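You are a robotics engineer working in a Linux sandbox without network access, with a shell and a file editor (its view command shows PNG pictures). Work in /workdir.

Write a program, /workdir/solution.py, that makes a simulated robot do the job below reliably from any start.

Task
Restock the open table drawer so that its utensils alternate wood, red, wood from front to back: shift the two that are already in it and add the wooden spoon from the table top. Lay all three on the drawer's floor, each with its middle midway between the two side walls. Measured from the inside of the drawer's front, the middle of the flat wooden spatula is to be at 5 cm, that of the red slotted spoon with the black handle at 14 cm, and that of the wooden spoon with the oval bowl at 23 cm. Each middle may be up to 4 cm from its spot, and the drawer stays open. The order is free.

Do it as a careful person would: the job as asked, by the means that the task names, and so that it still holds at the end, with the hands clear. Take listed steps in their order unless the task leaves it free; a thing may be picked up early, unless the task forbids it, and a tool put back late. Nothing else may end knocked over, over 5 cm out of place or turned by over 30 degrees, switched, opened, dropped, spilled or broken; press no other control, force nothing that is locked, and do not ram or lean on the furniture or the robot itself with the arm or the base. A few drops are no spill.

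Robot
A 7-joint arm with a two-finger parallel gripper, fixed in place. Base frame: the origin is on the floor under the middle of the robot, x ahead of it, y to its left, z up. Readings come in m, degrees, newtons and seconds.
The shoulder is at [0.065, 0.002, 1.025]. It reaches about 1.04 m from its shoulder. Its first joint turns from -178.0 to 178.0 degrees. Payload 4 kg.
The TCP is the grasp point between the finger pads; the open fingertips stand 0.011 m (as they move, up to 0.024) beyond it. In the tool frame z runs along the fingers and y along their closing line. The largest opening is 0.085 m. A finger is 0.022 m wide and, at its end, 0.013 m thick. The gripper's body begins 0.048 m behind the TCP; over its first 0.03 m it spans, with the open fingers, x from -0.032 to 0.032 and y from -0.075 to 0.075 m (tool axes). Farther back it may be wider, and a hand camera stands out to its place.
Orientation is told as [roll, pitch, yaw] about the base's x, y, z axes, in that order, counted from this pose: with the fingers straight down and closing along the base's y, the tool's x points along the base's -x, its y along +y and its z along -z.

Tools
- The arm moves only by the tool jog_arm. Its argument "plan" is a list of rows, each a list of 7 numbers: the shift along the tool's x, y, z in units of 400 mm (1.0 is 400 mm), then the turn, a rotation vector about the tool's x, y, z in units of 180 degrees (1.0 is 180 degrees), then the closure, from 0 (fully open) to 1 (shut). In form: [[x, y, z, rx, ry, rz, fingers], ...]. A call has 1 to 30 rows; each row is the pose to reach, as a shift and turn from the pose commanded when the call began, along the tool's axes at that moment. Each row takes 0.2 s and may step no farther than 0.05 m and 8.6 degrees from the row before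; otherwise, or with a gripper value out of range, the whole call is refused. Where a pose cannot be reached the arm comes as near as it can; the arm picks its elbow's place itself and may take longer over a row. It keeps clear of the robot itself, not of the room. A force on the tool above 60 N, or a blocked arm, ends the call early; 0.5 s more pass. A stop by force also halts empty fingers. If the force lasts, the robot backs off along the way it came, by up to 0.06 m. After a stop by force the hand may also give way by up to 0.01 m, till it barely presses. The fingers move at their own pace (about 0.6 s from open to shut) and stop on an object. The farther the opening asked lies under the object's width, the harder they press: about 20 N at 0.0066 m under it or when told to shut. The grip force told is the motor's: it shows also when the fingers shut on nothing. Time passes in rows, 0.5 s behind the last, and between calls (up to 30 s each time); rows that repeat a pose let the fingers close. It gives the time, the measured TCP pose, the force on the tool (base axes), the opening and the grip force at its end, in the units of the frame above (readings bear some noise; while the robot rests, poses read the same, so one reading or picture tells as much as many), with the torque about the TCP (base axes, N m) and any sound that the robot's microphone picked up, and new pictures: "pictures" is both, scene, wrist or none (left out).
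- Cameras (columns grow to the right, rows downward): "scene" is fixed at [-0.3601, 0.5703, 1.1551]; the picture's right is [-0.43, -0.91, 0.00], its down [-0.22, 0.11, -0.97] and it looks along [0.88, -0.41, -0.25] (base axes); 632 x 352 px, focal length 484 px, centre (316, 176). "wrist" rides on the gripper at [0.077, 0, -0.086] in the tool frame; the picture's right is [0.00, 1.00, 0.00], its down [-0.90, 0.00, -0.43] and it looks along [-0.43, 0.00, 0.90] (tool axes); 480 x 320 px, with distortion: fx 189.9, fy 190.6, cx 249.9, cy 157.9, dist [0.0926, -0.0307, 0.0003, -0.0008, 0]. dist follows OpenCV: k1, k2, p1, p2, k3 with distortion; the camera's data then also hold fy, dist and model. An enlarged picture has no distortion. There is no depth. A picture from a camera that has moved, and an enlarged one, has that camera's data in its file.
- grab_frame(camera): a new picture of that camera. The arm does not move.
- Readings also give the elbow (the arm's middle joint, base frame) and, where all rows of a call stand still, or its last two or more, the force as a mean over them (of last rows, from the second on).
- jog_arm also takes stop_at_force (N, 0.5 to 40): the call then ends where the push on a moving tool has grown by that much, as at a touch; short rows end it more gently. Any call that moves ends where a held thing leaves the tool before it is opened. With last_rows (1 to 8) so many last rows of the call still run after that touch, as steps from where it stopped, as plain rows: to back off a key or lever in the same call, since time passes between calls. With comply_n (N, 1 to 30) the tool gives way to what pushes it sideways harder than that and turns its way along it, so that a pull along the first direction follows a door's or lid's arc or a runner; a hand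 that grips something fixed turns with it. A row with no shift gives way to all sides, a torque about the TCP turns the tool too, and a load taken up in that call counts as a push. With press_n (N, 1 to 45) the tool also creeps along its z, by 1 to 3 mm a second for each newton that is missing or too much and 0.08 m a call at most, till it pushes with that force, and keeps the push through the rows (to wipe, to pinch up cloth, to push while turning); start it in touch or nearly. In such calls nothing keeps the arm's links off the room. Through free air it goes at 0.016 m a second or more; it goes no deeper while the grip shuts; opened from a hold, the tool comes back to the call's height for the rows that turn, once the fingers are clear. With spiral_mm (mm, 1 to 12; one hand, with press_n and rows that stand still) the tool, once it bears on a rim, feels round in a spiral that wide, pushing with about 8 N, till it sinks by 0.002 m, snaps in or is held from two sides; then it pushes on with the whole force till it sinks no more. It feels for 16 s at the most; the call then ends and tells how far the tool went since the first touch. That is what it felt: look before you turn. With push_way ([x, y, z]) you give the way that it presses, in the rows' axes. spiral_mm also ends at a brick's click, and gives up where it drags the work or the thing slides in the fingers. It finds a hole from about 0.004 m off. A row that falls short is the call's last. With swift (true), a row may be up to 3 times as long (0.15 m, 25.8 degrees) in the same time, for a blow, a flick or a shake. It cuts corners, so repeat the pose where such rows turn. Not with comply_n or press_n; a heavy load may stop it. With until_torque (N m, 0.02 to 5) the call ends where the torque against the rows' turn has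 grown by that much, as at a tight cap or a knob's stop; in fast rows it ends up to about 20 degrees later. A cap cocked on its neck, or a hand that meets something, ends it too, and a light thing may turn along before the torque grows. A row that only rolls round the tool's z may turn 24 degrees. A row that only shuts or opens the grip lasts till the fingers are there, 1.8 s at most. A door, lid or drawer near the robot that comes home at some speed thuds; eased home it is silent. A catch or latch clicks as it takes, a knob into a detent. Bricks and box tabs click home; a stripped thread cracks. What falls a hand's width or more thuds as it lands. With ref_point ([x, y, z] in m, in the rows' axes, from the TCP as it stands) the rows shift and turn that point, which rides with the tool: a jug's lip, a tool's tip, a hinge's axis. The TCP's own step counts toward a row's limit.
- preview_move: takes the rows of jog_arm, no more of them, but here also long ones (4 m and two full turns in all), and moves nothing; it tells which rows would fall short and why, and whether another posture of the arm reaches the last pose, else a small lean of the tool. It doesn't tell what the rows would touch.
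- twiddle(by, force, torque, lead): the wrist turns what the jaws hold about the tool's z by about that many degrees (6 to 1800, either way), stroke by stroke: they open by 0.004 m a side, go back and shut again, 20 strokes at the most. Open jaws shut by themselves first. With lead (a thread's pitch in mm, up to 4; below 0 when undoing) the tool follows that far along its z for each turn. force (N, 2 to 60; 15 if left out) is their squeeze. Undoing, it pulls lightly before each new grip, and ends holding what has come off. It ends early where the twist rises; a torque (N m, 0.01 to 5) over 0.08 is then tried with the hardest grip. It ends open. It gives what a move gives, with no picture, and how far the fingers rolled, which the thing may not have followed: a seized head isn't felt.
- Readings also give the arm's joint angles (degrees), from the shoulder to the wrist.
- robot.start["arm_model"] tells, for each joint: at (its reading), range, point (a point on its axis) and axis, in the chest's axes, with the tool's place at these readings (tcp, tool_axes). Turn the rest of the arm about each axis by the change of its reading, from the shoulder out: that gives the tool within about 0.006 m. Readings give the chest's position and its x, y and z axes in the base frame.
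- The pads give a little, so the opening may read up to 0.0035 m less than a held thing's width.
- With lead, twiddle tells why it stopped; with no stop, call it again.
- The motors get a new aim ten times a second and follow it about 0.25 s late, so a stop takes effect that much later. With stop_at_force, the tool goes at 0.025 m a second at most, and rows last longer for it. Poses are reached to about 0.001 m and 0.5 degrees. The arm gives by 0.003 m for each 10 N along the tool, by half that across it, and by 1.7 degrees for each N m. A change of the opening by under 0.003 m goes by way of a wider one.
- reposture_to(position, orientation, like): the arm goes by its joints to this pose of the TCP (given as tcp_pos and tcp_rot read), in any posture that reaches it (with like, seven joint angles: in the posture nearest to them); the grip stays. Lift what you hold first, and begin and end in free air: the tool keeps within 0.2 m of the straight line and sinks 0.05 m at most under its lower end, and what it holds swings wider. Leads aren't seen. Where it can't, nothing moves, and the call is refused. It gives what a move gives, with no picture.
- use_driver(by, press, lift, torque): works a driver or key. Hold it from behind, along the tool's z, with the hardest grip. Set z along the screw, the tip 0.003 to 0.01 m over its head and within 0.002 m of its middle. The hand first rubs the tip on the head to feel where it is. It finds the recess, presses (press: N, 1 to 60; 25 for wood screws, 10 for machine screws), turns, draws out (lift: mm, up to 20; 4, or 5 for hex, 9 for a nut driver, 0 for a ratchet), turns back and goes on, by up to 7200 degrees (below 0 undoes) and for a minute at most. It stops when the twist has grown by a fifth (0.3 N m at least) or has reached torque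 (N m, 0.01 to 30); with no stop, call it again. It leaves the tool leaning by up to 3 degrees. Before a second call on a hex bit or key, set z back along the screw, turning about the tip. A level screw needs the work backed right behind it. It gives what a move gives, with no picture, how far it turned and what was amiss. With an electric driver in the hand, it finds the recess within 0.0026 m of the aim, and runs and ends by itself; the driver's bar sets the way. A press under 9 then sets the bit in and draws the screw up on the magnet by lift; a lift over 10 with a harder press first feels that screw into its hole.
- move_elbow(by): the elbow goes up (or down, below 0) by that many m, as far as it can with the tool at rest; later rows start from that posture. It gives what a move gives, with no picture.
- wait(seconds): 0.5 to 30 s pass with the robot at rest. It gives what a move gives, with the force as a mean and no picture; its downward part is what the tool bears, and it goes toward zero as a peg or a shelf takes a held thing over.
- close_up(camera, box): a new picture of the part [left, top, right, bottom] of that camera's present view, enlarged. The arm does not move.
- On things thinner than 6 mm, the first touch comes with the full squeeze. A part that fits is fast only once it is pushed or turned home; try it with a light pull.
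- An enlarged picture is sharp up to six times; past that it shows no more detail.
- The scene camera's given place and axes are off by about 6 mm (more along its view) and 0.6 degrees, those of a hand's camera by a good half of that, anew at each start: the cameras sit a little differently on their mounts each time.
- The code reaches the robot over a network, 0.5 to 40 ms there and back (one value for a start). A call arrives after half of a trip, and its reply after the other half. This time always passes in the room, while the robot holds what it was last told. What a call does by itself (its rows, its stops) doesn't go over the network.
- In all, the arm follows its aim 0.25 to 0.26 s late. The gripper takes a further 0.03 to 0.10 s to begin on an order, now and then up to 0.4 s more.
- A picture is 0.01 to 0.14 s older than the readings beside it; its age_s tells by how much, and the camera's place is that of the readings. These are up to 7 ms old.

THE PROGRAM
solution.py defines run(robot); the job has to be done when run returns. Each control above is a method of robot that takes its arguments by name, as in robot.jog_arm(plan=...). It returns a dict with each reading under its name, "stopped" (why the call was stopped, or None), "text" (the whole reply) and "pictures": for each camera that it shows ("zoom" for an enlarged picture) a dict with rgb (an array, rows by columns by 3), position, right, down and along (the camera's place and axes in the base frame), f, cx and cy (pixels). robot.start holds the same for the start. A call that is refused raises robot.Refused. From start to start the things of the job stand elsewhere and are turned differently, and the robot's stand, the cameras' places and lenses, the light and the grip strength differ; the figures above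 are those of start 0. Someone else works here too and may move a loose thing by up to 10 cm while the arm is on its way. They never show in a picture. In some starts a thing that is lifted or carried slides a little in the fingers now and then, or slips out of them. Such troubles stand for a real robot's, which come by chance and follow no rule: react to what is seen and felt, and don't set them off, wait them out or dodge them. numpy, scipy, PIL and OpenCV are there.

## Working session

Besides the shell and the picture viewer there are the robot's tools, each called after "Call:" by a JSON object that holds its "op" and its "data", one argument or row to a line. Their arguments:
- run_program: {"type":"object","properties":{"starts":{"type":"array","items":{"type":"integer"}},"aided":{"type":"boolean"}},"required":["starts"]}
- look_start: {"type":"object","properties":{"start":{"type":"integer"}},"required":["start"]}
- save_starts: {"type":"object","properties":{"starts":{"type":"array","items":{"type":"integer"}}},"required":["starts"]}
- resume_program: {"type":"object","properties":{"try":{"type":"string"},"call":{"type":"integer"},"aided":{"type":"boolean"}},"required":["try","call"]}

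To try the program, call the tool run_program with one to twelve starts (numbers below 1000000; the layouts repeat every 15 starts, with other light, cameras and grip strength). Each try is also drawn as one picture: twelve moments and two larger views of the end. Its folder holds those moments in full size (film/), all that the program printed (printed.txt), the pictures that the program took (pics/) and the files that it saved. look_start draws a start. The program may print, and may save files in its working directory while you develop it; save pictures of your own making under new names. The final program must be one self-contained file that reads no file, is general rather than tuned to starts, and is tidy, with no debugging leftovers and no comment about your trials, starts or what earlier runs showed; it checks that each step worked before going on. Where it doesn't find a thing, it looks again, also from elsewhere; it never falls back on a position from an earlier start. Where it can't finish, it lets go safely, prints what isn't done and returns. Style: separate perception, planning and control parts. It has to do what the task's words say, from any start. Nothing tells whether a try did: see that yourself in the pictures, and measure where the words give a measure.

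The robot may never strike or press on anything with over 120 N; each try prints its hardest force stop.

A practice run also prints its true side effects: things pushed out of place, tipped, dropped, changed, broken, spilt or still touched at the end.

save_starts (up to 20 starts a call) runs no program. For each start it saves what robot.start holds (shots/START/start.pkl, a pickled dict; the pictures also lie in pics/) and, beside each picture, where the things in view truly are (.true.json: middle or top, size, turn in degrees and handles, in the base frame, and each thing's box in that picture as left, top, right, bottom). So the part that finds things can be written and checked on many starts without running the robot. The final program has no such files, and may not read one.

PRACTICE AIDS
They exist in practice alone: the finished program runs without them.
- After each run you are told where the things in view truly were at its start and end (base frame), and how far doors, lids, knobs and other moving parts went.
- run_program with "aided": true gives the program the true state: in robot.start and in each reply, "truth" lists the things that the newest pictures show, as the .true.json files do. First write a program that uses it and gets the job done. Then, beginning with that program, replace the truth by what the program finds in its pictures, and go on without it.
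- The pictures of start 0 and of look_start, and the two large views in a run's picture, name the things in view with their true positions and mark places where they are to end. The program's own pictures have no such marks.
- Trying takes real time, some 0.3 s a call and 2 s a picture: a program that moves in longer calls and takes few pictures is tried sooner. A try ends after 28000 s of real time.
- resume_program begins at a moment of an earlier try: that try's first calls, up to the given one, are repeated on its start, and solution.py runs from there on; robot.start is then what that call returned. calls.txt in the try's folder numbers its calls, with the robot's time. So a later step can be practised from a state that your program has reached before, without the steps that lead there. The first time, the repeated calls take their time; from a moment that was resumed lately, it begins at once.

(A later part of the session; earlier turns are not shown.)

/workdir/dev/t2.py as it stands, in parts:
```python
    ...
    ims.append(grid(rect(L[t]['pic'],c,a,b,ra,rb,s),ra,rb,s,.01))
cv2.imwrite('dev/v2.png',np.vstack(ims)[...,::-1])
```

View /workdir/dev/v.png

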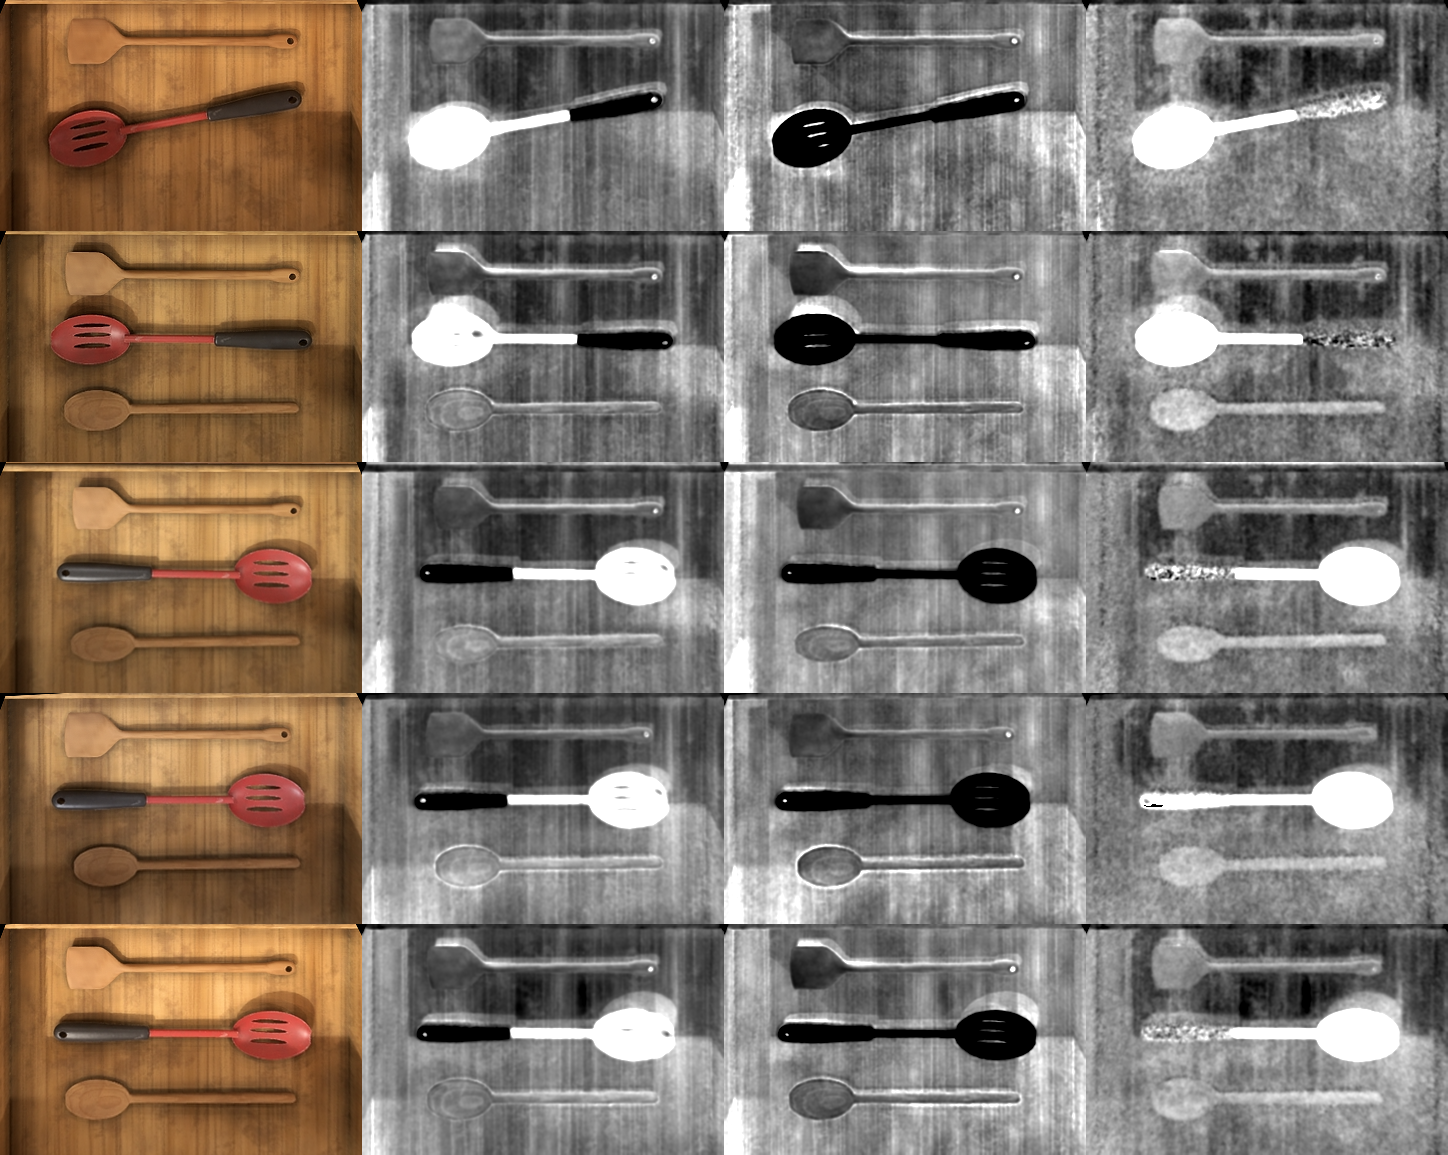

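```bash
cd /workdir && ls parts dev runs && cat parts/1_models.py
```

```text
dev:
base.py
build.sh
geo.py
mont.py
ms0.png
ms1.png
mw.png
show.py
t1.py
t2.py
t3.py
v.png
v2.png

parts:
1_models.py
3_planning.py
4_control.py
5_job.py
9_dev_truth.py

runs:
002_start12
003_start12
004_start0
004_start12
005_start0
006_start0
006_start6
007_start16
007_start17
007_start18
007_start19
007_start20
007_start22
007_start23
007_start24
007_start25
007_start26
007_start28
007_start29
"""Restock the open drawer: spatula, slotted spoon and wooden spoon from front to back.

The program finds the drawer, then repeats "look, choose a step, do it" until its pictures
show all three utensils in place. A step either carries a utensil to its spot or, where the
hand has no room to grasp it, first rakes it into the open with the fingertips.

Parts: models, geometry, perception, planning, control, the job.

Unless said otherwise, places are in the drawer's frame, in metres. Its origin lies on the
room's floor under the middle of the inside of the drawer's front; x runs into the table,
y to the left and z up. Angles are in degrees, poses are 4 x 4 matrices.
"""
import functools
import itertools
from dataclasses import dataclass, replace

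import cv2
import numpy as np
from scipy.optimize import least_squares
from scipy.spatial.transform import Rotation

# ======================================================================================
# Models: the shapes of the furniture, the utensils and the hand
# ======================================================================================

HALF_WIDTH, DEPTH, WALL = 0.225, 0.40, 0.012        # the drawer's inside and its walls
FLOOR_Z, RIM_Z = 0.754, 0.845
PANEL_X, PANEL_HALF, PANEL_Z = -0.031, 0.249, (0.735, 0.859)    # the drawer's face
TABLE_Z = (0.864, 0.900)                            # under and upper side of the table top
EDGE_X = 0.285                                      # the table's edge, the drawer drawn out
BOARD = 0.011                                       # what a chopping board adds to the table

ALLOWED_ERROR = 0.04                                # from a utensil's middle to its spot
WANTED_ERROR = 0.024


@dataclass(frozen=True, eq=False)
class Kind:
    """A utensil. Stations run along it from its middle towards its head."""
    name: str
    spot: float         # where its middle belongs, from the inside of the drawer's front
    profile: tuple      # (station, half width, height of the outline over the support)
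    neck: float         # the station where the head begins
    thick: tuple        # the height of the top of the handle and of the head
    balance: float      # the station of the centre of mass
    grips: tuple        # stations fit for the fingers, the best first
    wooden: bool

    def half_width(self, station):
        return np.interp(station, *np.array(self.profile).T[:2])

    def height(self, station):
        return np.interp(station, *np.array(self.profile).T[::2])

    @property
    def half_length(self):
        return self.profile[-1][0]


def oval(start, end, half_width, height):
    """The profile of an oval bowl, from just past its neck to its tip."""
    return tuple(((start + end) / 2 - (end - start) / 2 * np.cos(a), half_width * np.sin(a), height)
                 for a in np.radians(np.arange(30, 181, 10)))


SPATULA = Kind(
    "wooden spatula", 0.05,
    ((-0.1485, 0.0, 0.006), (-0.146, 0.0055, 0.006), (-0.140, 0.0085, 0.006),
     (-0.125, 0.0085, 0.006), (-0.113, 0.0057, 0.006), (0.074, 0.0052, 0.006),
     (0.079, 0.007, 0.006), (0.089, 0.017, 0.006), (0.099, 0.0255, 0.006),
     (0.107, 0.0283, 0.006), (0.144, 0.0283, 0.006), (0.147, 0.02, 0.006), (0.1485, 0.0, 0.006)),
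    neck=0.074, thick=(0.011, 0.011), balance=0.015,
    grips=(0.01, -0.02, 0.04, -0.05, -0.08), wooden=True)
SLOTTED = Kind(
    "red slotted spoon", 0.14,
    ((-0.162, 0.0, 0.009), (-0.158, 0.008, 0.009), (-0.150, 0.012, 0.009), (-0.12, 0.0125, 0.009),
     (-0.08, 0.011, 0.010), (-0.042, 0.009, 0.011), (-0.040, 0.005, 0.011), (0.066, 0.005, 0.014))
    + oval(0.066, 0.162, 0.032, 0.019),
    neck=0.066, thick=(0.018, 0.023), balance=-0.025,
    grips=(-0.06, -0.08, -0.015, 0.01, -0.105, 0.035), wooden=False)
SPOON = Kind(
    "wooden spoon", 0.23,
    ((-0.1495, 0.0, 0.006), (-0.147, 0.005, 0.006), (-0.141, 0.007, 0.006), (0.068, 0.0062, 0.009))
    + oval(0.067, 0.1495, 0.024, 0.013),
    neck=0.068, thick=(0.014, 0.016), balance=0.01,
    grips=(0.01, -0.015, 0.035, -0.04, -0.07), wooden=True)
KINDS = (SPATULA, SLOTTED, SPOON)

MAX_OPENING, FINGER_HALF, FINGER_THICK = 0.085, 0.011, 0.013
SHOULDER = np.array([0.06, 0.0, 1.025])             # base frame
UPPER_ARM, FOREARM = 0.421, 0.314
WRIST_BACK = 0.31                                   # from the TCP back to the wrist
WRIST_REACH = 0.722                                 # from the shoulder to the wrist, at most
JOINT_LIMITS = np.array([170, 120, 170, 140, 170, 113, 168])
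HAND_BOXES = (                                      # tool frame: low corner, high corner
    ((-0.016, -0.075, -0.094), (0.016, 0.075, -0.035)),     # outer finger links
    ((-0.032, -0.040, -0.100), (0.032, 0.040, -0.048)),     # body
    ((-0.054, -0.018, -0.120), (-0.030, 0.018, -0.082)),    # connector
    ((0.064, -0.015, -0.116), (0.094, 0.015, -0.083)),      # camera
    ((0.030, -0.015, -0.122), (0.099, 0.015, -0.098)),      # its bracket
    ((0.035, -0.048, -0.162), (0.079, 0.048, -0.139)))      # housing on the last link
HAND_CYLINDERS = ((0.040, -0.20, -0.098), (0.050, -0.36, -0.20))    # radius, from z, to z


def tip_reach(opening):
    """How far the fingertips stand beyond the TCP; they swing on 57 mm links."""
    return 0.024 - 0.057 + np.sqrt(0.057 ** 2 - (opening / 2 - 0.005) ** 2)


@dataclass(frozen=True)
class Lying:
    """A utensil at rest: its middle, the heading of its head and the height of its support."""
    kind: Kind
    x: float
    y: float
    yaw: float
    z: float

    @property
    def pose(self):
        return pose_of((self.x, self.y, self.z), turn(UP, self.yaw))

    @property
    def axis(self):
        return heading(self.yaw)

    @property
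    def in_drawer(self):
        return self.z < RIM_Z

    @property
    def error(self):
        """The distance from its middle to its spot."""
        return float(np.hypot(self.x - self.kind.spot, self.y)) if self.in_drawer else np.inf

    def at(self, station):
        """The point of the support under a station."""
        return np.array([self.x, self.y, self.z]) + station * self.axis


# ======================================================================================
# Geometry
# ======================================================================================

UP = np.array([0.0, 0.0, 1.0])


def unit(vector):
    return np.asarray(vector, float) / np.linalg.norm(vector)


def wrap(angle, period=360.0):
    return (angle + period / 2) % period - period / 2


def heading(yaw):
    return np.array([np.cos(np.radians(yaw)), np.sin(np.radians(yaw)), 0.0])


def bearing(vector):
    return float(np.degrees(np.arctan2(vector[1], vector[0])))


def turn(axis, angle):
    return Rotation.from_rotvec(unit(axis) * angle, degrees=True).as_matrix()


def pose_of(position, rotation=None):
    pose = np.eye(4)
    pose[:3, 3] = position
    if rotation is not None:
        pose[:3, :3] = rotation
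    return pose


def shifted(pose, shift):
    return pose_of(pose[:3, 3] + shift, pose[:3, :3])


def at_height(pose, z):
    return shifted(pose, (z - pose[2, 3]) * UP)


def transform(pose, points):
    return np.asarray(points) @ pose[:3, :3].T + pose[:3, 3]


def pointing_down(tool_x):
    """The tool's axes with the fingers straight down and its x along a level direction."""
    return np.column_stack([tool_x, np.cross(-UP, tool_x), -UP])


def difference(a, b):
    """The shift and the rotation vector that lead from pose a to pose b, along a's axes."""
    step = np.linalg.inv(a) @ b
    return step[:3, 3], Rotation.from_matrix(step[:3, :3]).as_rotvec(degrees=True)


def between(a, b, share):
    shift, spin = difference(a, b)
    return a @ pose_of(shift * share, Rotation.from_rotvec(spin * share, degrees=True).as_matrix())


def subdivide(path, length, angle):
    """The path's poses after the first, with more put between them to keep the steps small."""
    poses = []
    for a, b in zip(path, path[1:]):
        shift, spin = difference(a, b)
        count = max(1, int(np.ceil(max(np.linalg.norm(shift) / length, np.linalg.norm(spin) / angle))))
        poses += [between(a, b, (i + 1) / count) for i in range(count)]
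    return poses


def line_points(a, b, spacing):
    return np.linspace(a, b, max(2, int(np.ceil(np.linalg.norm(np.subtract(b, a)) / spacing)) + 1))


def box_edge_points(low, high, spacing=0.007):
    corners = [np.array(c) for c in itertools.product(*zip(low, high))]
    return np.vstack([line_points(a, b, spacing) for a, b in itertools.combinations(corners, 2)
                      if np.count_nonzero(a != b) == 1])
```

```bash
cd /workdir && cat parts/3_planning.py
```

```text
# ======================================================================================
# Planning
# ======================================================================================

CLEAR_Z = 0.955         # with the TCP this high the fingertips clear the drawer and the table
FREE_Z = 1.06           # and from here up the arm may swing as it likes
MARGIN = 0.006          # kept between the hand and the furniture
HOVER = 0.05            # the hand stops this far over a grasp for a last look
GRASP_ROOM = 0.028      # the fingers open this much wider than a handle
RELEASE_ROOM = 0.012


def finger_boxes(opening):
    tip, inner = tip_reach(opening), opening / 2
    boxes = [((-0.020, -inner - 0.032, tip - 0.075), (0.020, inner + 0.032, tip - 0.044))]
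    for low, high in ((inner, inner + FINGER_THICK), (-inner - FINGER_THICK, -inner)):
        boxes.append(((-FINGER_HALF, low, tip - 0.044), (FINGER_HALF, high, tip)))
    return boxes


@functools.cache
def finger_points(opening):
    return np.vstack([box_edge_points(*box) for box in finger_boxes(opening)])


def body_points():
    points = [box_edge_points(*box) for box in HAND_BOXES]
    for (radius, back, front), angle in itertools.product(HAND_CYLINDERS, range(0, 360, 30)):
        points.append(line_points(radius * heading(angle) + back * UP,
                                  radius * heading(angle) + front * UP, 0.015))
    return np.vstack(points)


BODY_POINTS = body_points()


def utensil_points(kind):
    """Points round a utensil, in its own frame."""
    stations = np.linspace(-kind.half_length, kind.half_length, 41)
    return np.vstack([np.column_stack([stations, side * kind.half_width(stations), kind.height(stations)])
                      for side in (-1, 1)])


class Obstacles:
    """Boxes, each with its own frame, that tell how far they are from a set of points."""

    def __init__(self, boxes):
        self.boxes = [(np.linalg.inv(frame), np.add(low, high) / 2, np.subtract(high, low) / 2)
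                      for frame, low, high in boxes]

    @classmethod
    def furniture(cls, edge):
        side, back = HALF_WIDTH + WALL, DEPTH + WALL
        boxes = [((edge, -2, TABLE_Z[0]), (2, 2, TABLE_Z[1])),
                 ((-WALL, HALF_WIDTH, FLOOR_Z), (back, side, RIM_Z)),
                 ((-WALL, -side, FLOOR_Z), (back, -HALF_WIDTH, RIM_Z)),
                 ((-WALL, -side, FLOOR_Z), (0, side, RIM_Z)),
                 ((DEPTH, -side, FLOOR_Z), (back, side, RIM_Z)),
                 ((PANEL_X, -PANEL_HALF, PANEL_Z[0]), (-WALL, PANEL_HALF, PANEL_Z[1]))]
        return cls([(np.eye(4), low, high) for low, high in boxes])

    @classmethod
    def utensils(cls, items):
        boxes = []
        for item in items:
            kind = item.kind
            for (a, b), top in zip(((-kind.half_length, kind.neck), (kind.neck, kind.half_length)), kind.thick):
                half = kind.half_width(np.linspace(a, b, 20)).max()
                boxes.append((item.pose, (a, -half, -0.01), (b, half, top)))
        return cls(boxes)

    def distance(self, points):
        """The least distance to the points; it is negative if one of them is inside a box."""
        least = np.inf
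        for into, middle, half in self.boxes:
            out = np.abs(transform(into, points) - middle) - half
            inside = np.minimum(out.max(axis=1), 0)
            least = min(least, (np.linalg.norm(np.maximum(out, 0), axis=1) + inside).min())
        return least


@dataclass
class Transfer:
    """Grasp a utensil, carry it and lay it down."""
    item: Lying
    width: float        # of the handle at the grasp
    grasp: np.ndarray
    carry: list         # from the lift to just over the place
    place: np.ndarray

    @property
    def path(self):
        return [over(self.grasp), self.grasp, *self.carry, self.place, over(self.place)]


@dataclass
class Rake:
    """Set the fingertips down behind a utensil, or on it, and pull it along."""
    item: Lying
    opening: float
    way_in: list        # from high up to just over the hook
    pull: list          # from the hook on, with the fingertips on the support

    @property
    def path(self):
        return [*self.way_in, *self.pull, self.way_in[0]]


class Planner:
    """Proposes moves, the best first, that keep clear of the furniture and the other utensils."""

    def __init__(self, drawer, item, others):
        self.item, self.kind, self.edge = item, item.kind, drawer.edge
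        self.shoulder = transform(np.linalg.inv(drawer.pose), SHOULDER)
        self.furniture = Obstacles.furniture(drawer.edge)
        self.others = Obstacles.utensils(others)
        self.itself = Obstacles.utensils([item])

    def is_clear(self, path, opening, support, held=None, margin=MARGIN):
        """Whether the arm reaches along the path, with room for the hand and what it holds."""
        fingers = finger_points(opening)
        hand = np.vstack([BODY_POINTS, fingers])
        for pose in itertools.chain(path[:1], path[:0:-1], subdivide(path, 0.012, 5.0)):
            if np.linalg.norm(transform(pose, (0, 0, -WRIST_BACK)) - self.shoulder) > WRIST_REACH:
                return False
            points = transform(pose, hand)
            if (points[:len(BODY_POINTS), 2].min() < support + MARGIN
                    or self.furniture.distance(points) < margin or self.others.distance(points) < 0.002):
                return False
            if held is not None and self.furniture.distance(transform(pose, held)) < 0.0:
                return False
        return True

    # ---- carrying ----

    def is_free(self, goal):
        """Whether the utensil can lie at the goal without touching another."""
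        return self.others.distance(transform(goal.pose, utensil_points(self.kind))) > 0.004

    def grasp_pose(self, item, station, side, roll, pitch):
        """The tool, shut round the handle with its lowest corner on the support.

        side is 1 with the camera towards the head; roll leans the hand about the handle
        and pitch along it.
        """
        axes = pointing_down(side * item.axis)
        axes = turn(item.axis, roll) @ turn(axes[:, 1], pitch) @ axes
        width = 2 * self.kind.half_width(station)
        tool = pose_of(item.at(station) + self.kind.height(station) * UP, axes)
        sunk = item.z - transform(tool, finger_points(width))[:, 2].min()
        return shifted(tool, axes[:, 2] * sunk / axes[2, 2])

    def transfers(self, depth):
        """Ways to lay the utensil across the drawer at the given depth."""
        item, kind = self.item, self.kind
        outward = item.axis @ unit(item.at(0) - self.shoulder)  # the wrist likes the camera outside
        choices = itertools.product(enumerate(kind.grips), (1, -1), (0, 5, -5, 10, -10), (0, 15, -15, 28, -28))
        for (_, station), side, roll, pitch in sorted(
                choices, key=lambda c: c[0][0] - c[1] * outward + abs(c[2]) / 4 + abs(c[3]) / 10):
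            width = 2 * kind.half_width(station)
            grasp = self.grasp_pose(item, station, side, roll, pitch)
            if (not self.is_clear([grasp, over(grasp)], width + GRASP_ROOM, item.z)
                    or self.itself.distance(transform(grasp, BODY_POINTS)) < 0.004):
                continue
            held = transform(np.linalg.inv(grasp) @ item.pose, utensil_points(kind))
            for yaw in sorted((90, -90), key=lambda a: abs(wrap(a - item.yaw))):
                place = self.place_pose(Lying(kind, depth, 0.0, yaw, FLOOR_Z), station, side, roll, pitch, held)
                for carry in self.carries(grasp, place) if place is not None else ():
                    if self.is_clear(carry + [place], width, FLOOR_Z, held):
                        yield Transfer(item, width, grasp, carry, place)
                        break

    def place_pose(self, goal, station, side, roll, pitch, held):
        """The tool at the release. Near a wall it leans away and stays a little short of the goal."""
        opening = 2 * self.kind.half_width(station) + RELEASE_ROOM
        choices = itertools.product(np.arange(-0.02, 0.021, 0.004), range(-20, 21, 5))
        for miss, lean in sorted(choices, key=lambda c: abs(c[0]) / 0.004 + abs(c[1]) / 6):
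            spot = replace(goal, x=goal.x + miss)
            if abs(lean - roll) > 20 or not self.is_free(spot):
                continue
            place = self.grasp_pose(spot, station, side, lean, pitch)
            lowest = min(transform(place, finger_points(opening))[:, 2].min() - 0.001,
                         transform(place, held)[:, 2].min() - 0.004)
            place = shifted(place, (FLOOR_Z - lowest) * UP)
            if self.is_clear([place, over(place)], opening, FLOOR_Z):
                return place
        return None

    def carries(self, grasp, place):
        """Low paths from grasp to place that stay over the table and the drawer."""
        first, last = shifted(grasp, 0.035 * UP), shifted(place, 0.03 * UP)
        if self.item.in_drawer:
            yield [first, last]
            halfway = between(first, last, 0.5)[:3, 3]
            yield [first, pose_of(halfway, first[:3, :3]), pose_of(halfway, last[:3, :3]), last]
            return
        lane, height = self.edge + 0.11, first[2, 3] + 0.01
        yield [first, pose_of((lane, first[1, 3], height), first[:3, :3]),
               pose_of((lane, last[1, 3], height), last[:3, :3]), at_height(last, height), last]

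    # ---- raking ----

    @staticmethod
    def rake_pose(tip, way, lean, side, opening):
        """The tool leaning along `way` with the leading edge of its fingertips at `tip`."""
        axes = pointing_down(side * way)
        axes = turn(np.cross(UP, way), lean) @ axes
        return pose_of(tip - axes @ (side * FINGER_HALF, 0, tip_reach(opening)), axes)

    def rakes(self):
        """Ways to pull the utensil to where it can be grasped."""
        item, kind = self.item, self.kind
        open_place = np.array([self.edge / 2, 0, 0]) if item.in_drawer else self.shoulder
        across = np.cross(UP, item.axis)
        across *= np.sign(across @ (open_place - item.at(kind.balance))) or 1.0
        ways = [across]
        square = max((heading(a) for a in range(0, 360, 90)), key=lambda w: w @ across)
        if item.in_drawer:
            ways.insert(0, square)
        for (station, opening, beyond), way in itertools.product(self.hooks(), ways):
            rake = self.rake(station, opening, beyond, way, open_place)
            yield from rake

    def hooks(self):
        """(station, opening, how far the fingertips go past the middle line), the surest first."""
        kind = self.kind
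        stations = sorted(np.arange(-0.135, kind.neck - 0.015, 0.02), key=lambda s: abs(s - kind.balance))
        yield kind.balance, 0.055, kind.half_width(kind.balance - 0.04) + 0.016
        for room in (0.016, 0.008):
            for station in stations:
                yield station, 0.0, kind.half_width(station) + room
        head = (kind.neck + kind.half_length) / 2
        for beyond in (0.002, -0.008):
            yield head, 0.0, beyond
            yield from ((station, 0.0, beyond) for station in stations if kind.half_width(station) > -beyond)

    def rake(self, station, opening, beyond, way, open_place):
        item, kind = self.item, self.kind
        slant = abs(way @ item.axis)
        beyond = (beyond + slant * (opening / 2 + FINGER_THICK)) / np.sqrt(1 - slant ** 2)
        hook = item.at(station) - beyond * way
        length = self.pull_length(station, way, open_place)
        end = hook + (length + max(beyond, 0.0)) * way
        lift = (kind.thick[int(station > kind.neck)] + 0.007) * UP
        on_top = lift * 0.4 * (beyond < kind.half_width(station))
        leans = [(1, a) for a in (15, 25, 35, 41, 45, 48, 51)] + [(-1, a) for a in (15, 30, 45, 55, 60, 64, 68)]
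        for side, lean in leans:
            first = self.rake_pose(hook, way, lean, side, opening)
            if not self.is_clear([shifted(first, on_top), shifted(first, lift)], opening, item.z, margin=0.004):
                continue
            for last_lean in sorted({min(lean, 20), min(lean, 35), lean}):
                pull = [self.rake_pose(hook + share * (end - hook), way, lean + eased * (last_lean - lean), side, opening)
                        for share, eased in ((0, 0), (0.25, 0.1), (0.5, 0.3), (1, 1))]
                way_in = [shifted(pose, lift) for pose in pull[::-1]]
                way_in.insert(0, over(pull[-1]))
                if (self.is_clear(way_in, opening, item.z, margin=0.004)
                        and self.is_clear([shifted(pose, on_top) for pose in pull], opening, item.z, margin=0.004)):
                    yield Rake(item, opening, way_in, pull)
                    break

    def pull_length(self, station, way, open_place):
        """How far to pull: into the open, short of the other utensils and the table's edge."""
        item, kind = self.item, self.kind
        wanted = np.clip((open_place - item.at(station)) @ way - 0.025, 0.04, 0.13 if item.in_drawer else 0.09)
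        points = utensil_points(kind)
        gain = np.ones(len(points))
        if abs(station - kind.balance) > 0.02:      # it swings about its far end
            pivot = -np.sign(station - kind.balance) * (kind.half_length - 0.04)
            gain = np.maximum((points[:, 0] - pivot) / (station - pivot), 0)
        points = transform(item.pose, points)
        for length in np.arange(wanted, 0.03, -0.01):
            moved = points + length * gain[:, None] * way
            if item.in_drawer and self.others.distance(moved) > 0.012:
                return length
            if not item.in_drawer and moved[:, 0].min() > self.edge + 0.04:
                return length
        return 0.03


def viewpoint(mount, eye, target, right):
    """The tool pose that puts the hand's camera at `eye`, with `target` in sight over the fingers."""
    def frame(sight, across):
        third = unit(np.cross(sight, across))
        return np.column_stack([sight, np.cross(third, sight), third])

    sight = unit(mount[:3, 2] - 0.3 * mount[:3, 1])
    axes = frame(unit(np.subtract(target, eye)), right) @ frame(sight, mount[:3, 0]).T
    return pose_of(eye - axes @ mount[:3, 3], axes)


def posture(pose, swivel):
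    """Joint angles for a tool pose (base frame), the elbow swung out of the upright plane."""
    reach = transform(pose, (0, 0, -WRIST_BACK)) - SHOULDER
    span = min(np.linalg.norm(reach), UPPER_ARM + FOREARM)
    raised = np.degrees(np.arccos((UPPER_ARM ** 2 + span ** 2 - FOREARM ** 2) / (2 * UPPER_ARM * span)))
    bend = np.degrees(np.arccos((span ** 2 - UPPER_ARM ** 2 - FOREARM ** 2) / (2 * UPPER_ARM * FOREARM)))
    hinge = turn(reach, swivel) @ unit(np.cross(UP, reach))
    along = turn(hinge, -raised) @ unit(reach)
    upper = np.column_stack([np.cross(hinge, along), hinge, along])
    j1, j2, j3 = euler_zyz(upper)
    if abs(j3) > 90:
        j1, j2, j3 = wrap(j1 + 180), -j2, wrap(j3 + 180)
    j5, j6, j7 = euler_zyz((turn(hinge, bend) @ upper).T @ pose[:3, :3])
    return np.array([j1, j2, -j3, bend, -j5, j6, wrap(180 - j7)])


def euler_zyz(axes):
    return np.degrees([np.arctan2(axes[1, 2], axes[0, 2]), np.arccos(np.clip(axes[2, 2], -1, 1)),
                       np.arctan2(axes[2, 1], -axes[2, 0])])


def first_postures(path):
    """Postures at the start of a path (base frame) from which no joint runs into its end."""
    poses = path[:1] + subdivide(path, 0.06, 15.0)
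    for swivel in (0, 15, -15, 30, -30, 45, -45):
        joints = np.unwrap([posture(pose, swivel) for pose in poses], period=360, axis=0)
        if (np.abs(joints[:, 3:]) < JOINT_LIMITS[3:]).all():
            yield joints[0]


def staging(pose, shoulder):
    """A pose in free air over the given one, drawn in towards the shoulder as far as need be."""
    pose = at_height(pose, max(FREE_Z, pose[2, 3]))
    reach = transform(pose, (0, 0, -WRIST_BACK)) - shoulder
    excess = np.hypot(*reach[:2]) - np.sqrt(max((WRIST_REACH - 0.03) ** 2 - reach[2] ** 2, 0.01))
    return shifted(pose, -max(excess, 0.0) * heading(bearing(reach)))


def over(pose):
    """The pose raised till the fingertips clear the drawer, the table and a utensil on it."""
    return at_height(pose, max(CLEAR_Z, pose[2, 3] + HOVER))
```

```bash
cd /workdir && cat parts/4_control.py parts/5_job.py parts/9_dev_truth.py; cat dev/geo.py dev/t3.py dev/base.py
```

```text
# ======================================================================================
# Control
# ======================================================================================

class Setback(Exception):
    """A step went otherwise than planned; the job looks again and plans anew."""


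class Arm:
    """Moves the tool along paths that are given in the base frame."""

    TOOL_AT_REST = np.diag([-1.0, 1.0, -1.0])

    def __init__(self, robot):
        self.robot = robot
        self.reading = robot.start
        self.opening = MAX_OPENING      # as last asked for

    @property
    def pose(self):
        axes = Rotation.from_euler("xyz", self.reading["tcp_rot"], degrees=True).as_matrix()
        return pose_of(self.reading["tcp_pos"], axes @ self.TOOL_AT_REST)

    @property
    def width(self):
        return self.reading["grip_width"]

    def rows(self, poses):
        closure = float(np.clip(1 - self.opening / MAX_OPENING, 0, 1))
        steps = (difference(self.pose, pose) for pose in poses)
        return [[*map(float, shift / 0.4), *map(float, spin / 180), closure] for shift, spin in steps]

    def can_follow(self, path):
        try:
            reply = self.robot.preview_move(plan=self.rows(path))
        except self.robot.Refused:
            return False
        if "would fall short" in reply: print(reply["text"])
        return "would fall short" not in reply

    def follow(self, path, pace=0.03, guard=None, **options):
        """Goes along the path at `pace` metres a row. Returns why it stopped early, or None."""
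        poses = subdivide([self.pose] + list(path), pace, 7.0)
        if guard:
            options["stop_at_force"] = guard
        for first in range(0, len(poses), 22):
            part = poses[first:first + 22]
            self.reading = self.robot.jog_arm(plan=self.rows(part + part[-1:]), **options)
            if self.reading["stopped"]:
                return self.reading["stopped"]
        return None

    def move(self, path, pace=0.03, guard=None):
        """Goes along the path and checks that the tool has arrived."""
        for _ in range(2):
            stopped = self.follow(path, pace, guard)
            if stopped:
                raise Setback(stopped)
            shift, spin = map(np.linalg.norm, difference(self.pose, path[-1]))
            if shift < 0.002 and spin < 0.8:
                return
            if shift > 0.02 or spin > 5:
                break
            path = path[-1:]
        if shift > 0.004 or spin > 2:
            raise Setback("the arm fell short of a pose")

    def set_fingers(self, opening):
        self.opening = opening
        self.reading = self.robot.jog_arm(plan=self.rows([self.pose] * 2))

    def swing(self, pose, like):
        """Goes by the joints through free air. Returns whether the robot found a way."""
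        angles = Rotation.from_matrix(pose[:3, :3] @ self.TOOL_AT_REST).as_euler("xyz", degrees=True)
        try:
            self.reading = self.robot.reposture_to(
                position=pose[:3, 3].tolist(), orientation=angles.tolist(), like=like.tolist())
        except self.robot.Refused as e:
            print("refused", e)
            return False
        print("swing", like.round(), self.reading["joint angles"], self.reading["time_s"], self.reading["stopped"])
        return not self.reading["stopped"]

    def travel(self, path, opening=MAX_OPENING):
        """Goes to a path's first pose in a posture from which the arm can follow all of it."""
        path = [staging(path[0], SHOULDER), *path]
        for like in itertools.islice(first_postures(path), 2):
            if self.swing(path[0], like) and self.can_follow(path[1:]):
                self.opening = opening
                self.move(path[1:2], pace=0.02)
                return True
        return False


class Hands:
    """Carries out the planner's moves, checking each stage by touch and by the grip."""

    GUARD = 8.0     # N: an unforeseen contact ends a move near the furniture
    TOUCH = 3.0     # N: a contact that is sought

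    def __init__(self, arm, eyes):
        self.arm, self.eyes = arm, eyes
        self.way_out = []

    def in_base(self, path):
        return [self.eyes.drawer.pose @ pose for pose in path]

    @property
    def pose(self):
        return np.linalg.inv(self.eyes.drawer.pose) @ self.arm.pose

    def move(self, path, pace=0.015, guard=GUARD):
        self.arm.move(self.in_base(path), pace, guard)

    def feel_down(self, lowest):
        """Sinks towards a pose until something is touched. Returns the height left over it."""
        self.arm.follow(self.in_base([lowest]), 0.005, self.TOUCH)
        return self.pose[2, 3] - lowest[2, 3]

    def transfer(self, plan):
        """Returns False, without having moved, if the arm can't follow the plan."""
        opening = plan.width + GRASP_ROOM
        if not self.arm.travel(self.in_base(plan.path), opening):
            return False
        self.move([shifted(plan.grasp, HOVER * UP)])
        self.eyes.confirm(plan.item)
        self.grasp(plan, opening)
        self.move(plan.carry)
        self.check_grip(plan)
        left = self.feel_down(plan.place)
        print("place left", left, self.arm.width)
        self.arm.set_fingers(plan.width + RELEASE_ROOM)
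        self.move([over(self.pose)])
        self.arm.follow([staging(self.arm.pose, SHOULDER)])
        return True

    def grasp(self, plan, opening):
        sunk = plan.item.z - transform(plan.grasp, finger_points(opening))[:, 2].min()
        touching = shifted(plan.grasp, sunk * UP)
        high = self.feel_down(shifted(touching, -(BOARD + 0.004) * UP)) - (BOARD + 0.004)
        print("grasp touch", high)
        if high > 0.005:
            raise Setback("a finger came down on something")
        self.arm.follow(self.in_base([shifted(plan.grasp, (high + 0.001) * UP)]), 0.005)
        self.arm.set_fingers(0.0)
        print("grip", self.arm.width, plan.width, self.arm.reading["contact_force"])
        self.check_grip(plan)

    def check_grip(self, plan):
        if not max(0.003, plan.width - 0.008) < self.arm.width < plan.width + 0.006:
            raise Setback(f"the fingers don't hold the {plan.item.kind.name}")

    def rake(self, plan):
        """Returns False, without having moved, if the arm can't follow the plan."""
        if not self.arm.travel(self.in_base(plan.path), plan.opening):
            return False
        self.move(plan.way_in[1:])
        high = self.feel_down(shifted(plan.pull[0], -0.003 * UP)) - 0.003
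        print("rake touch", high)
        rise = high + 0.002 if high < 0.003 else high - 0.0005
        pull = [shifted(pose, rise * UP) for pose in plan.pull]
        stopped = self.arm.follow(self.in_base(pull), 0.008, 12.0)
        print("rake", stopped, self.arm.reading["contact_force"])
        self.move([plan.path[-1]])
        self.arm.follow([staging(self.arm.pose, SHOULDER)])
        return True


import pickle, time
@dataclass
class Drawer:
    pose: np.ndarray
    edge: float
TN={'wooden spatula':SPATULA,'slotted spoon':SLOTTED,'wooden spoon':SPOON}
class Eyes:
    def __init__(s,arm):
        s.arm=arm; s.robot=arm.robot; s.log=[]; s.T={}
        P=s.robot.start['pictures']['wrist']; s.lens=P
        s.mount=np.linalg.inv(arm.pose)@pose_of(P['position'],np.column_stack([P['right'],P['down'],P['along']]))
        s.note(s.robot.start)
        t=s.T['spoon drawer']; sp=s.T['wooden spoon']['centre']
        yaw=t['yaw']+90
        s.drawer=Drawer(pose_of(np.array([*t['top'][:2],0])-.2*heading(yaw),turn(UP,yaw)),EDGE_X)
        for c,P in s.robot.start['pictures'].items(): s.log.append(dict(tag='start_'+c,pic=P,tool=arm.pose,w=arm.width,truth=dict(s.T),drawer=s.drawer.pose))
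    def note(s,o):
        for t in o.get('truth') or []: s.T[t['name']]=t
    def item(s,name):
        t=s.T[name]; I=np.linalg.inv(s.drawer.pose); c=transform(I,t['centre'])
        return Lying(TN[name],c[0],c[1],wrap(t['yaw']-bearing(s.drawer.pose[:3,0])),FLOOR_Z if c[2]<.85 else TABLE_Z[1]+BOARD)
    def shot(s,tag,pts=None):
        if pts is None: o=s.robot.grab_frame(camera='wrist')
        else:
            q=transform(np.linalg.inv(s.arm.pose@s.mount)@s.drawer.pose,pts); uv=q[:,:2]/q[:,2:]*s.lens['f']+[s.lens['cx'],s.lens['cy']]
            lo=np.clip(uv.min(0),0,[480,320]); hi=np.clip(uv.max(0),0,[480,320])
            o=s.robot.close_up(camera='wrist',box=[float(x) for x in (*lo,*hi)])
        s.note(o); s.log.append(dict(tag=tag,pic=list(o['pictures'].values())[0],tool=s.arm.pose,w=s.arm.width,truth=dict(s.T),drawer=s.drawer.pose))
    def go(s,eyes,target,right):
        sh=transform(np.linalg.inv(s.drawer.pose),SHOULDER)
        for eye in eyes:
          for k in (0,.06,.12,.18,.24):
            e=np.array(eye)+k*unit(sh-np.array(eye))
            P=viewpoint(s.mount,e,target,right)
            if np.linalg.norm(transform(P,(0,0,-WRIST_BACK))-sh)<WRIST_REACH-.02 and s.arm.travel([s.drawer.pose@P]): return True
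        print('NO VIEW')
    def survey(s):
        s.go([(-.03,0,1.2)],(.17,0,FLOOR_Z),(0,1,0))
        s.shot('front'); s.shot('frontz',[(x,y,FLOOR_Z) for x in (-.01,.4) for y in (-.235,.235)])
    def side(s):
        s.go([(.12,.1,1.17)],(.15,0,FLOOR_Z),(1,0,0)); s.shot('side')
    def table(s):
        s.go([(.25,-.25,1.25)],(.47,-.25,.9),(0,1,0)); s.shot('table'); s.shot('tablez',[(x,y,.9) for x in (.3,.65) for y in (-.55,.05)])
    def confirm(s,item):
        s.shot('hover'); n=s.item([k for k,v in TN.items() if v is item.kind][0])
        if np.hypot(n.x-item.x,n.y-item.y)>.005: print('MOVED',item,n); raise Setback('moved')
def fmt(i): return f"{i.kind.name} {i.x:.3f} {i.y:.3f} {i.yaw:.0f} z{i.z}"
def run(robot):
    arm=Arm(robot); eyes=Eyes(arm); hands=Hands(arm,eyes)
    try:
        eyes.survey(); eyes.side()
        for step in range(10):
            if step: eyes.survey()
            items=[eyes.item(n) for n in TN]; print('T',arm.reading['time_s'],[fmt(i) for i in items])
            todo=[i for i in items if i.error>WANTED_ERROR]
            if not todo: print('DONE'); break
            item=todo[0]
            if not item.in_drawer: eyes.table(); item=eyes.item('wooden spoon')
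            pl=Planner(eyes.drawer,item,[i for i in items if i.kind is not item.kind])
            t=time.process_time()
            try:
                for n,p in enumerate(itertools.islice(pl.transfers(item.kind.spot),8)):
                    print('transfer',n,time.process_time()-t,p.grasp[:3,2:].T.round(3).tolist(),p.place[:3,2:].T.round(3).tolist())
                    if hands.transfer(p): break
                else:
                    for n,p in enumerate(itertools.islice(pl.rakes(),20)):
                        print('rake',n,time.process_time()-t,p.opening,p.pull[0][:3,2:].T.round(3).tolist(),p.pull[-1][:3,2:].T.round(3).tolist())
                        if hands.rake(p): break
                    else: print('NO PLAN'); break
            except Setback as e:
                print('SETBACK',e,hands.pose[:3,3].round(3),arm.reading['contact_force'])
                arm.set_fingers(.035); arm.follow([over(arm.pose)],.015,10); arm.follow([staging(arm.pose,SHOULDER)])
    finally:
        pickle.dump(eyes.log,open('log.pkl','wb'))
import builtins
_run=run
def run(robot):
    f=open('dbg.txt','w'); keep=[]
    def pr(*a):
        s=' '.join(map(str,a)); f.write(s+'\n'); f.flush()
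        if s.split()[0] in('SETBACK','MOVED','NO','DONE','Traceback'): builtins.print(s[:250])
    globals()['print']=pr
    _run(robot)
import numpy as np,cv2,pickle
def project(P,X):
    d=np.asarray(X,float)-P['position']; z=d@P['along']; x=d@P['right']/z; y=d@P['down']/z
    if P.get('dist') is not None:
        k1,k2,p1,p2,k3=P['dist']; r=x*x+y*y; s=1+k1*r+k2*r*r+k3*r**3
        x,y=x*s+2*p1*x*y+p2*(r+2*x*x), y*s+p1*(r+2*y*y)+2*p2*x*y
    return np.stack([P['cx']+P['f']*x,P['cy']+P.get('fy',P['f'])*y],-1)
def rect(P,o,a,b,ra,rb,s):
    A,B=np.meshgrid(np.arange(ra[0],ra[1],s),np.arange(rb[0],rb[1],s))
    uv=project(P,np.array(o)+A[...,None]*np.array(a)+B[...,None]*np.array(b)).astype(np.float32)-0.5
    return cv2.remap(P['rgb'],uv[...,0],uv[...,1],cv2.INTER_CUBIC)
def grid(im,ra,rb,s,g=.02):
    o=im.copy()
    for a in np.arange(np.ceil(ra[0]/g)*g,ra[1],g):
        x=int(round((a-ra[0])/s)); cv2.line(o,(x,0),(x,9999),(0,255,255),1); cv2.putText(im,'%d'%round(a*100),(x+1,10),0,.35,(255,0,0),1)
    for b in np.arange(np.ceil(rb[0]/g)*g,rb[1],g):
        y=int(round((b-rb[0])/s)); cv2.line(o,(0,y),(9999,y),(0,255,255),1); cv2.putText(im,'%d'%round(b*100),(1,y),0,.35,(255,0,0),1)
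    return cv2.addWeighted(im,.75,o,.25,0)
from geo import *
import glob
rows=[]
for r in ['007_start16','007_start20','007_start25','007_start29','006_start6']:
    L=pickle.load(open(f'runs/{r}/log.pkl','rb'))
    e=[e for e in L if e['tag']=='frontz'][-1]; D=e['drawer']
    im=rect(e['pic'],D[:3,3]+[0,0,.761],D[:3,1],D[:3,0],(-.235,.235),(0,.30),.0013)
    f=cv2.GaussianBlur(im.astype(np.float32),(0,0),1)+4; l=np.log(f)
    def n(a):
        lo,hi=np.percentile(a,[8,92]); m=(lo+hi)/2; return np.repeat(np.clip(128+(a-m)/(hi-lo)*150,0,255)[...,None],3,2).astype(np.uint8)
    R,G,B=f[...,0],f[...,1],f[...,2]
    rows.append(np.hstack([im,n(l[...,0]-l[...,1]),n(l[...,1]-l[...,2]),n(np.clip((R-G)/(R-B+1),0,1))]))
    print(r,e['pic']['f'],[np.round(x['pic']['position'],3).tolist() for x in L[:1]])
cv2.imwrite('dev/v.png',np.vstack(rows)[...,::-1])
import numpy as np, cv2, pickle, time
from scipy.spatial.transform import Rotation as Rot
DOWN=np.diag([-1.,1.,-1.])
def rpy2R(a): return Rot.from_euler('xyz',a,degrees=True).as_matrix()@DOWN
def R2rpy(R): return Rot.from_matrix(R@DOWN.T).as_euler('xyz',degrees=True)
def rot(ax,deg): return Rot.from_rotvec(np.array(ax,float)/np.linalg.norm(ax)*np.radians(deg)).as_matrix()
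class Arm:
    def __init__(s,robot): s.r=robot; s.last=robot.start; s.c=0.; s.log=[]
    @property
    def p(s): return np.array(s.last['tcp_pos'])
    @property
    def R(s): return rpy2R(s.last['tcp_rot'])
    def go(s,p,R=None,c=None,step=.04,**kw):
        if c is not None: s.c=c
        R=s.R if R is None else R
        d=s.R.T@(np.array(p)-s.p); w=Rot.from_matrix(s.R.T@R).as_rotvec(degrees=True)
        n=int(max(1,np.ceil(np.linalg.norm(d)/step),np.ceil(np.linalg.norm(w)/7.5)))
        n=min(n,30)
        rows=[list(d*k/n/.4)+list(w*k/n/180)+[s.c] for k in range(1,n+1)]
        s.last=s.r.jog_arm(plan=rows,**kw)
        print('go',np.round(p,3),'->',s.last['text'].replace('\n',' | '))
        return s.last
    def pic(s,tag,cam,box=None):
        o=s.r.grab_frame(camera=cam) if box is None else s.r.close_up(camera=cam,box=box)
        P=list(o['pictures'].values())[0]
        s.log.append(dict(tag=tag,pic=P,p=s.p,R=s.R,w=s.last['grip_width'],truth=o.get('truth')))
        print(tag,{k:(v if k!='rgb' else v.shape) for k,v in P.items()}, [k for k in o])
        return P
    def save(s): pickle.dump(s.log,open('log.pkl','wb'))
```

```bash
cd /workdir && cat > dev/m1.py <<'E'
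from geo import *
import glob,sys
ims=[]
for n in range(15):
    S=pickle.load(open(f'shots/{n}/start.pkl','rb'))
    a=S['pictures']['scene']['rgb']; b=S['pictures']['wrist']['rgb']
    a=cv2.resize(a,(395,220),interpolation=cv2.INTER_AREA); b=cv2.resize(b,(330,220),interpolation=cv2.INTER_AREA)
    im=np.hstack([a,b]).copy(); cv2.putText(im,str(n),(5,20),0,.7,(255,255,0),2); ims.append(im)
    print(n,np.round(S['tcp_pos'],3),S['tcp_rot'],np.round(S['pictures']['scene']['position'],2))
ims.append(ims[0]*0)
cv2.imwrite('dev/v.png',np.vstack([np.hstack(ims[i:i+2]) for i in range(0,8,2)])[...,::-1])
cv2.imwrite('dev/v2.png',np.vstack([np.hstack(ims[i:i+2]) for i in range(8,16,2)])[...,::-1])
E
python3 dev/m1.py
```

```text
0 [0.376 0.022 1.176] [0.0, 0.0, 0.0] [-0.36  0.57  1.16]
1 [0.29  0.239 1.138] [0.0, 0.0, 0.0] [1.14 0.73 1.2 ]
2 [ 0.376 -0.028  1.184] [0.0, -0.1, 0.0] [-0.06  0.82  1.33]
3 [1.000e-03 3.760e-01 1.174e+00] [0.1, 0.0, 0.0] [ 0.42 -0.41  1.34]
4 [ 0.112 -0.359  1.17 ] [0.0, 0.0, 0.0] [1.26 0.15 1.26]
5 [0.374 0.045 1.139] [0.0, 0.0, -0.1] [-0.01  1.14  1.31]
6 [-0.115  0.358  1.083] [0.0, 0.0, 0.0] [0.11 1.65 1.38]
7 [0.372 0.055 1.193] [0.0, -0.1, 0.0] [1.19 0.74 1.1 ]
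8 [0.276 0.255 1.184] [0.0, 0.0, 0.1] [0.87 0.95 1.31]
9 [0.344 0.151 1.132] [0.0, 0.0, 0.0] [0.19 1.18 1.12]
10 [0.386 0.174 1.083] [0.0, 0.0, 0.0] [0.14 0.93 1.18]
11 [0.335 0.17  1.158] [0.0, 0.0, 0.0] [1.13 1.18 1.21]
12 [0.179 0.331 1.171] [0.0, 0.0, 0.0] [-0.22  0.88  1.25]
13 [0.335 0.171 1.158] [0.0, 0.0, -0.1] [-0.28  1.19  1.4 ]
14 [0.382 0.213 1.082] [0.0, 0.0, 0.0] [0.12 1.34 1.04]
```

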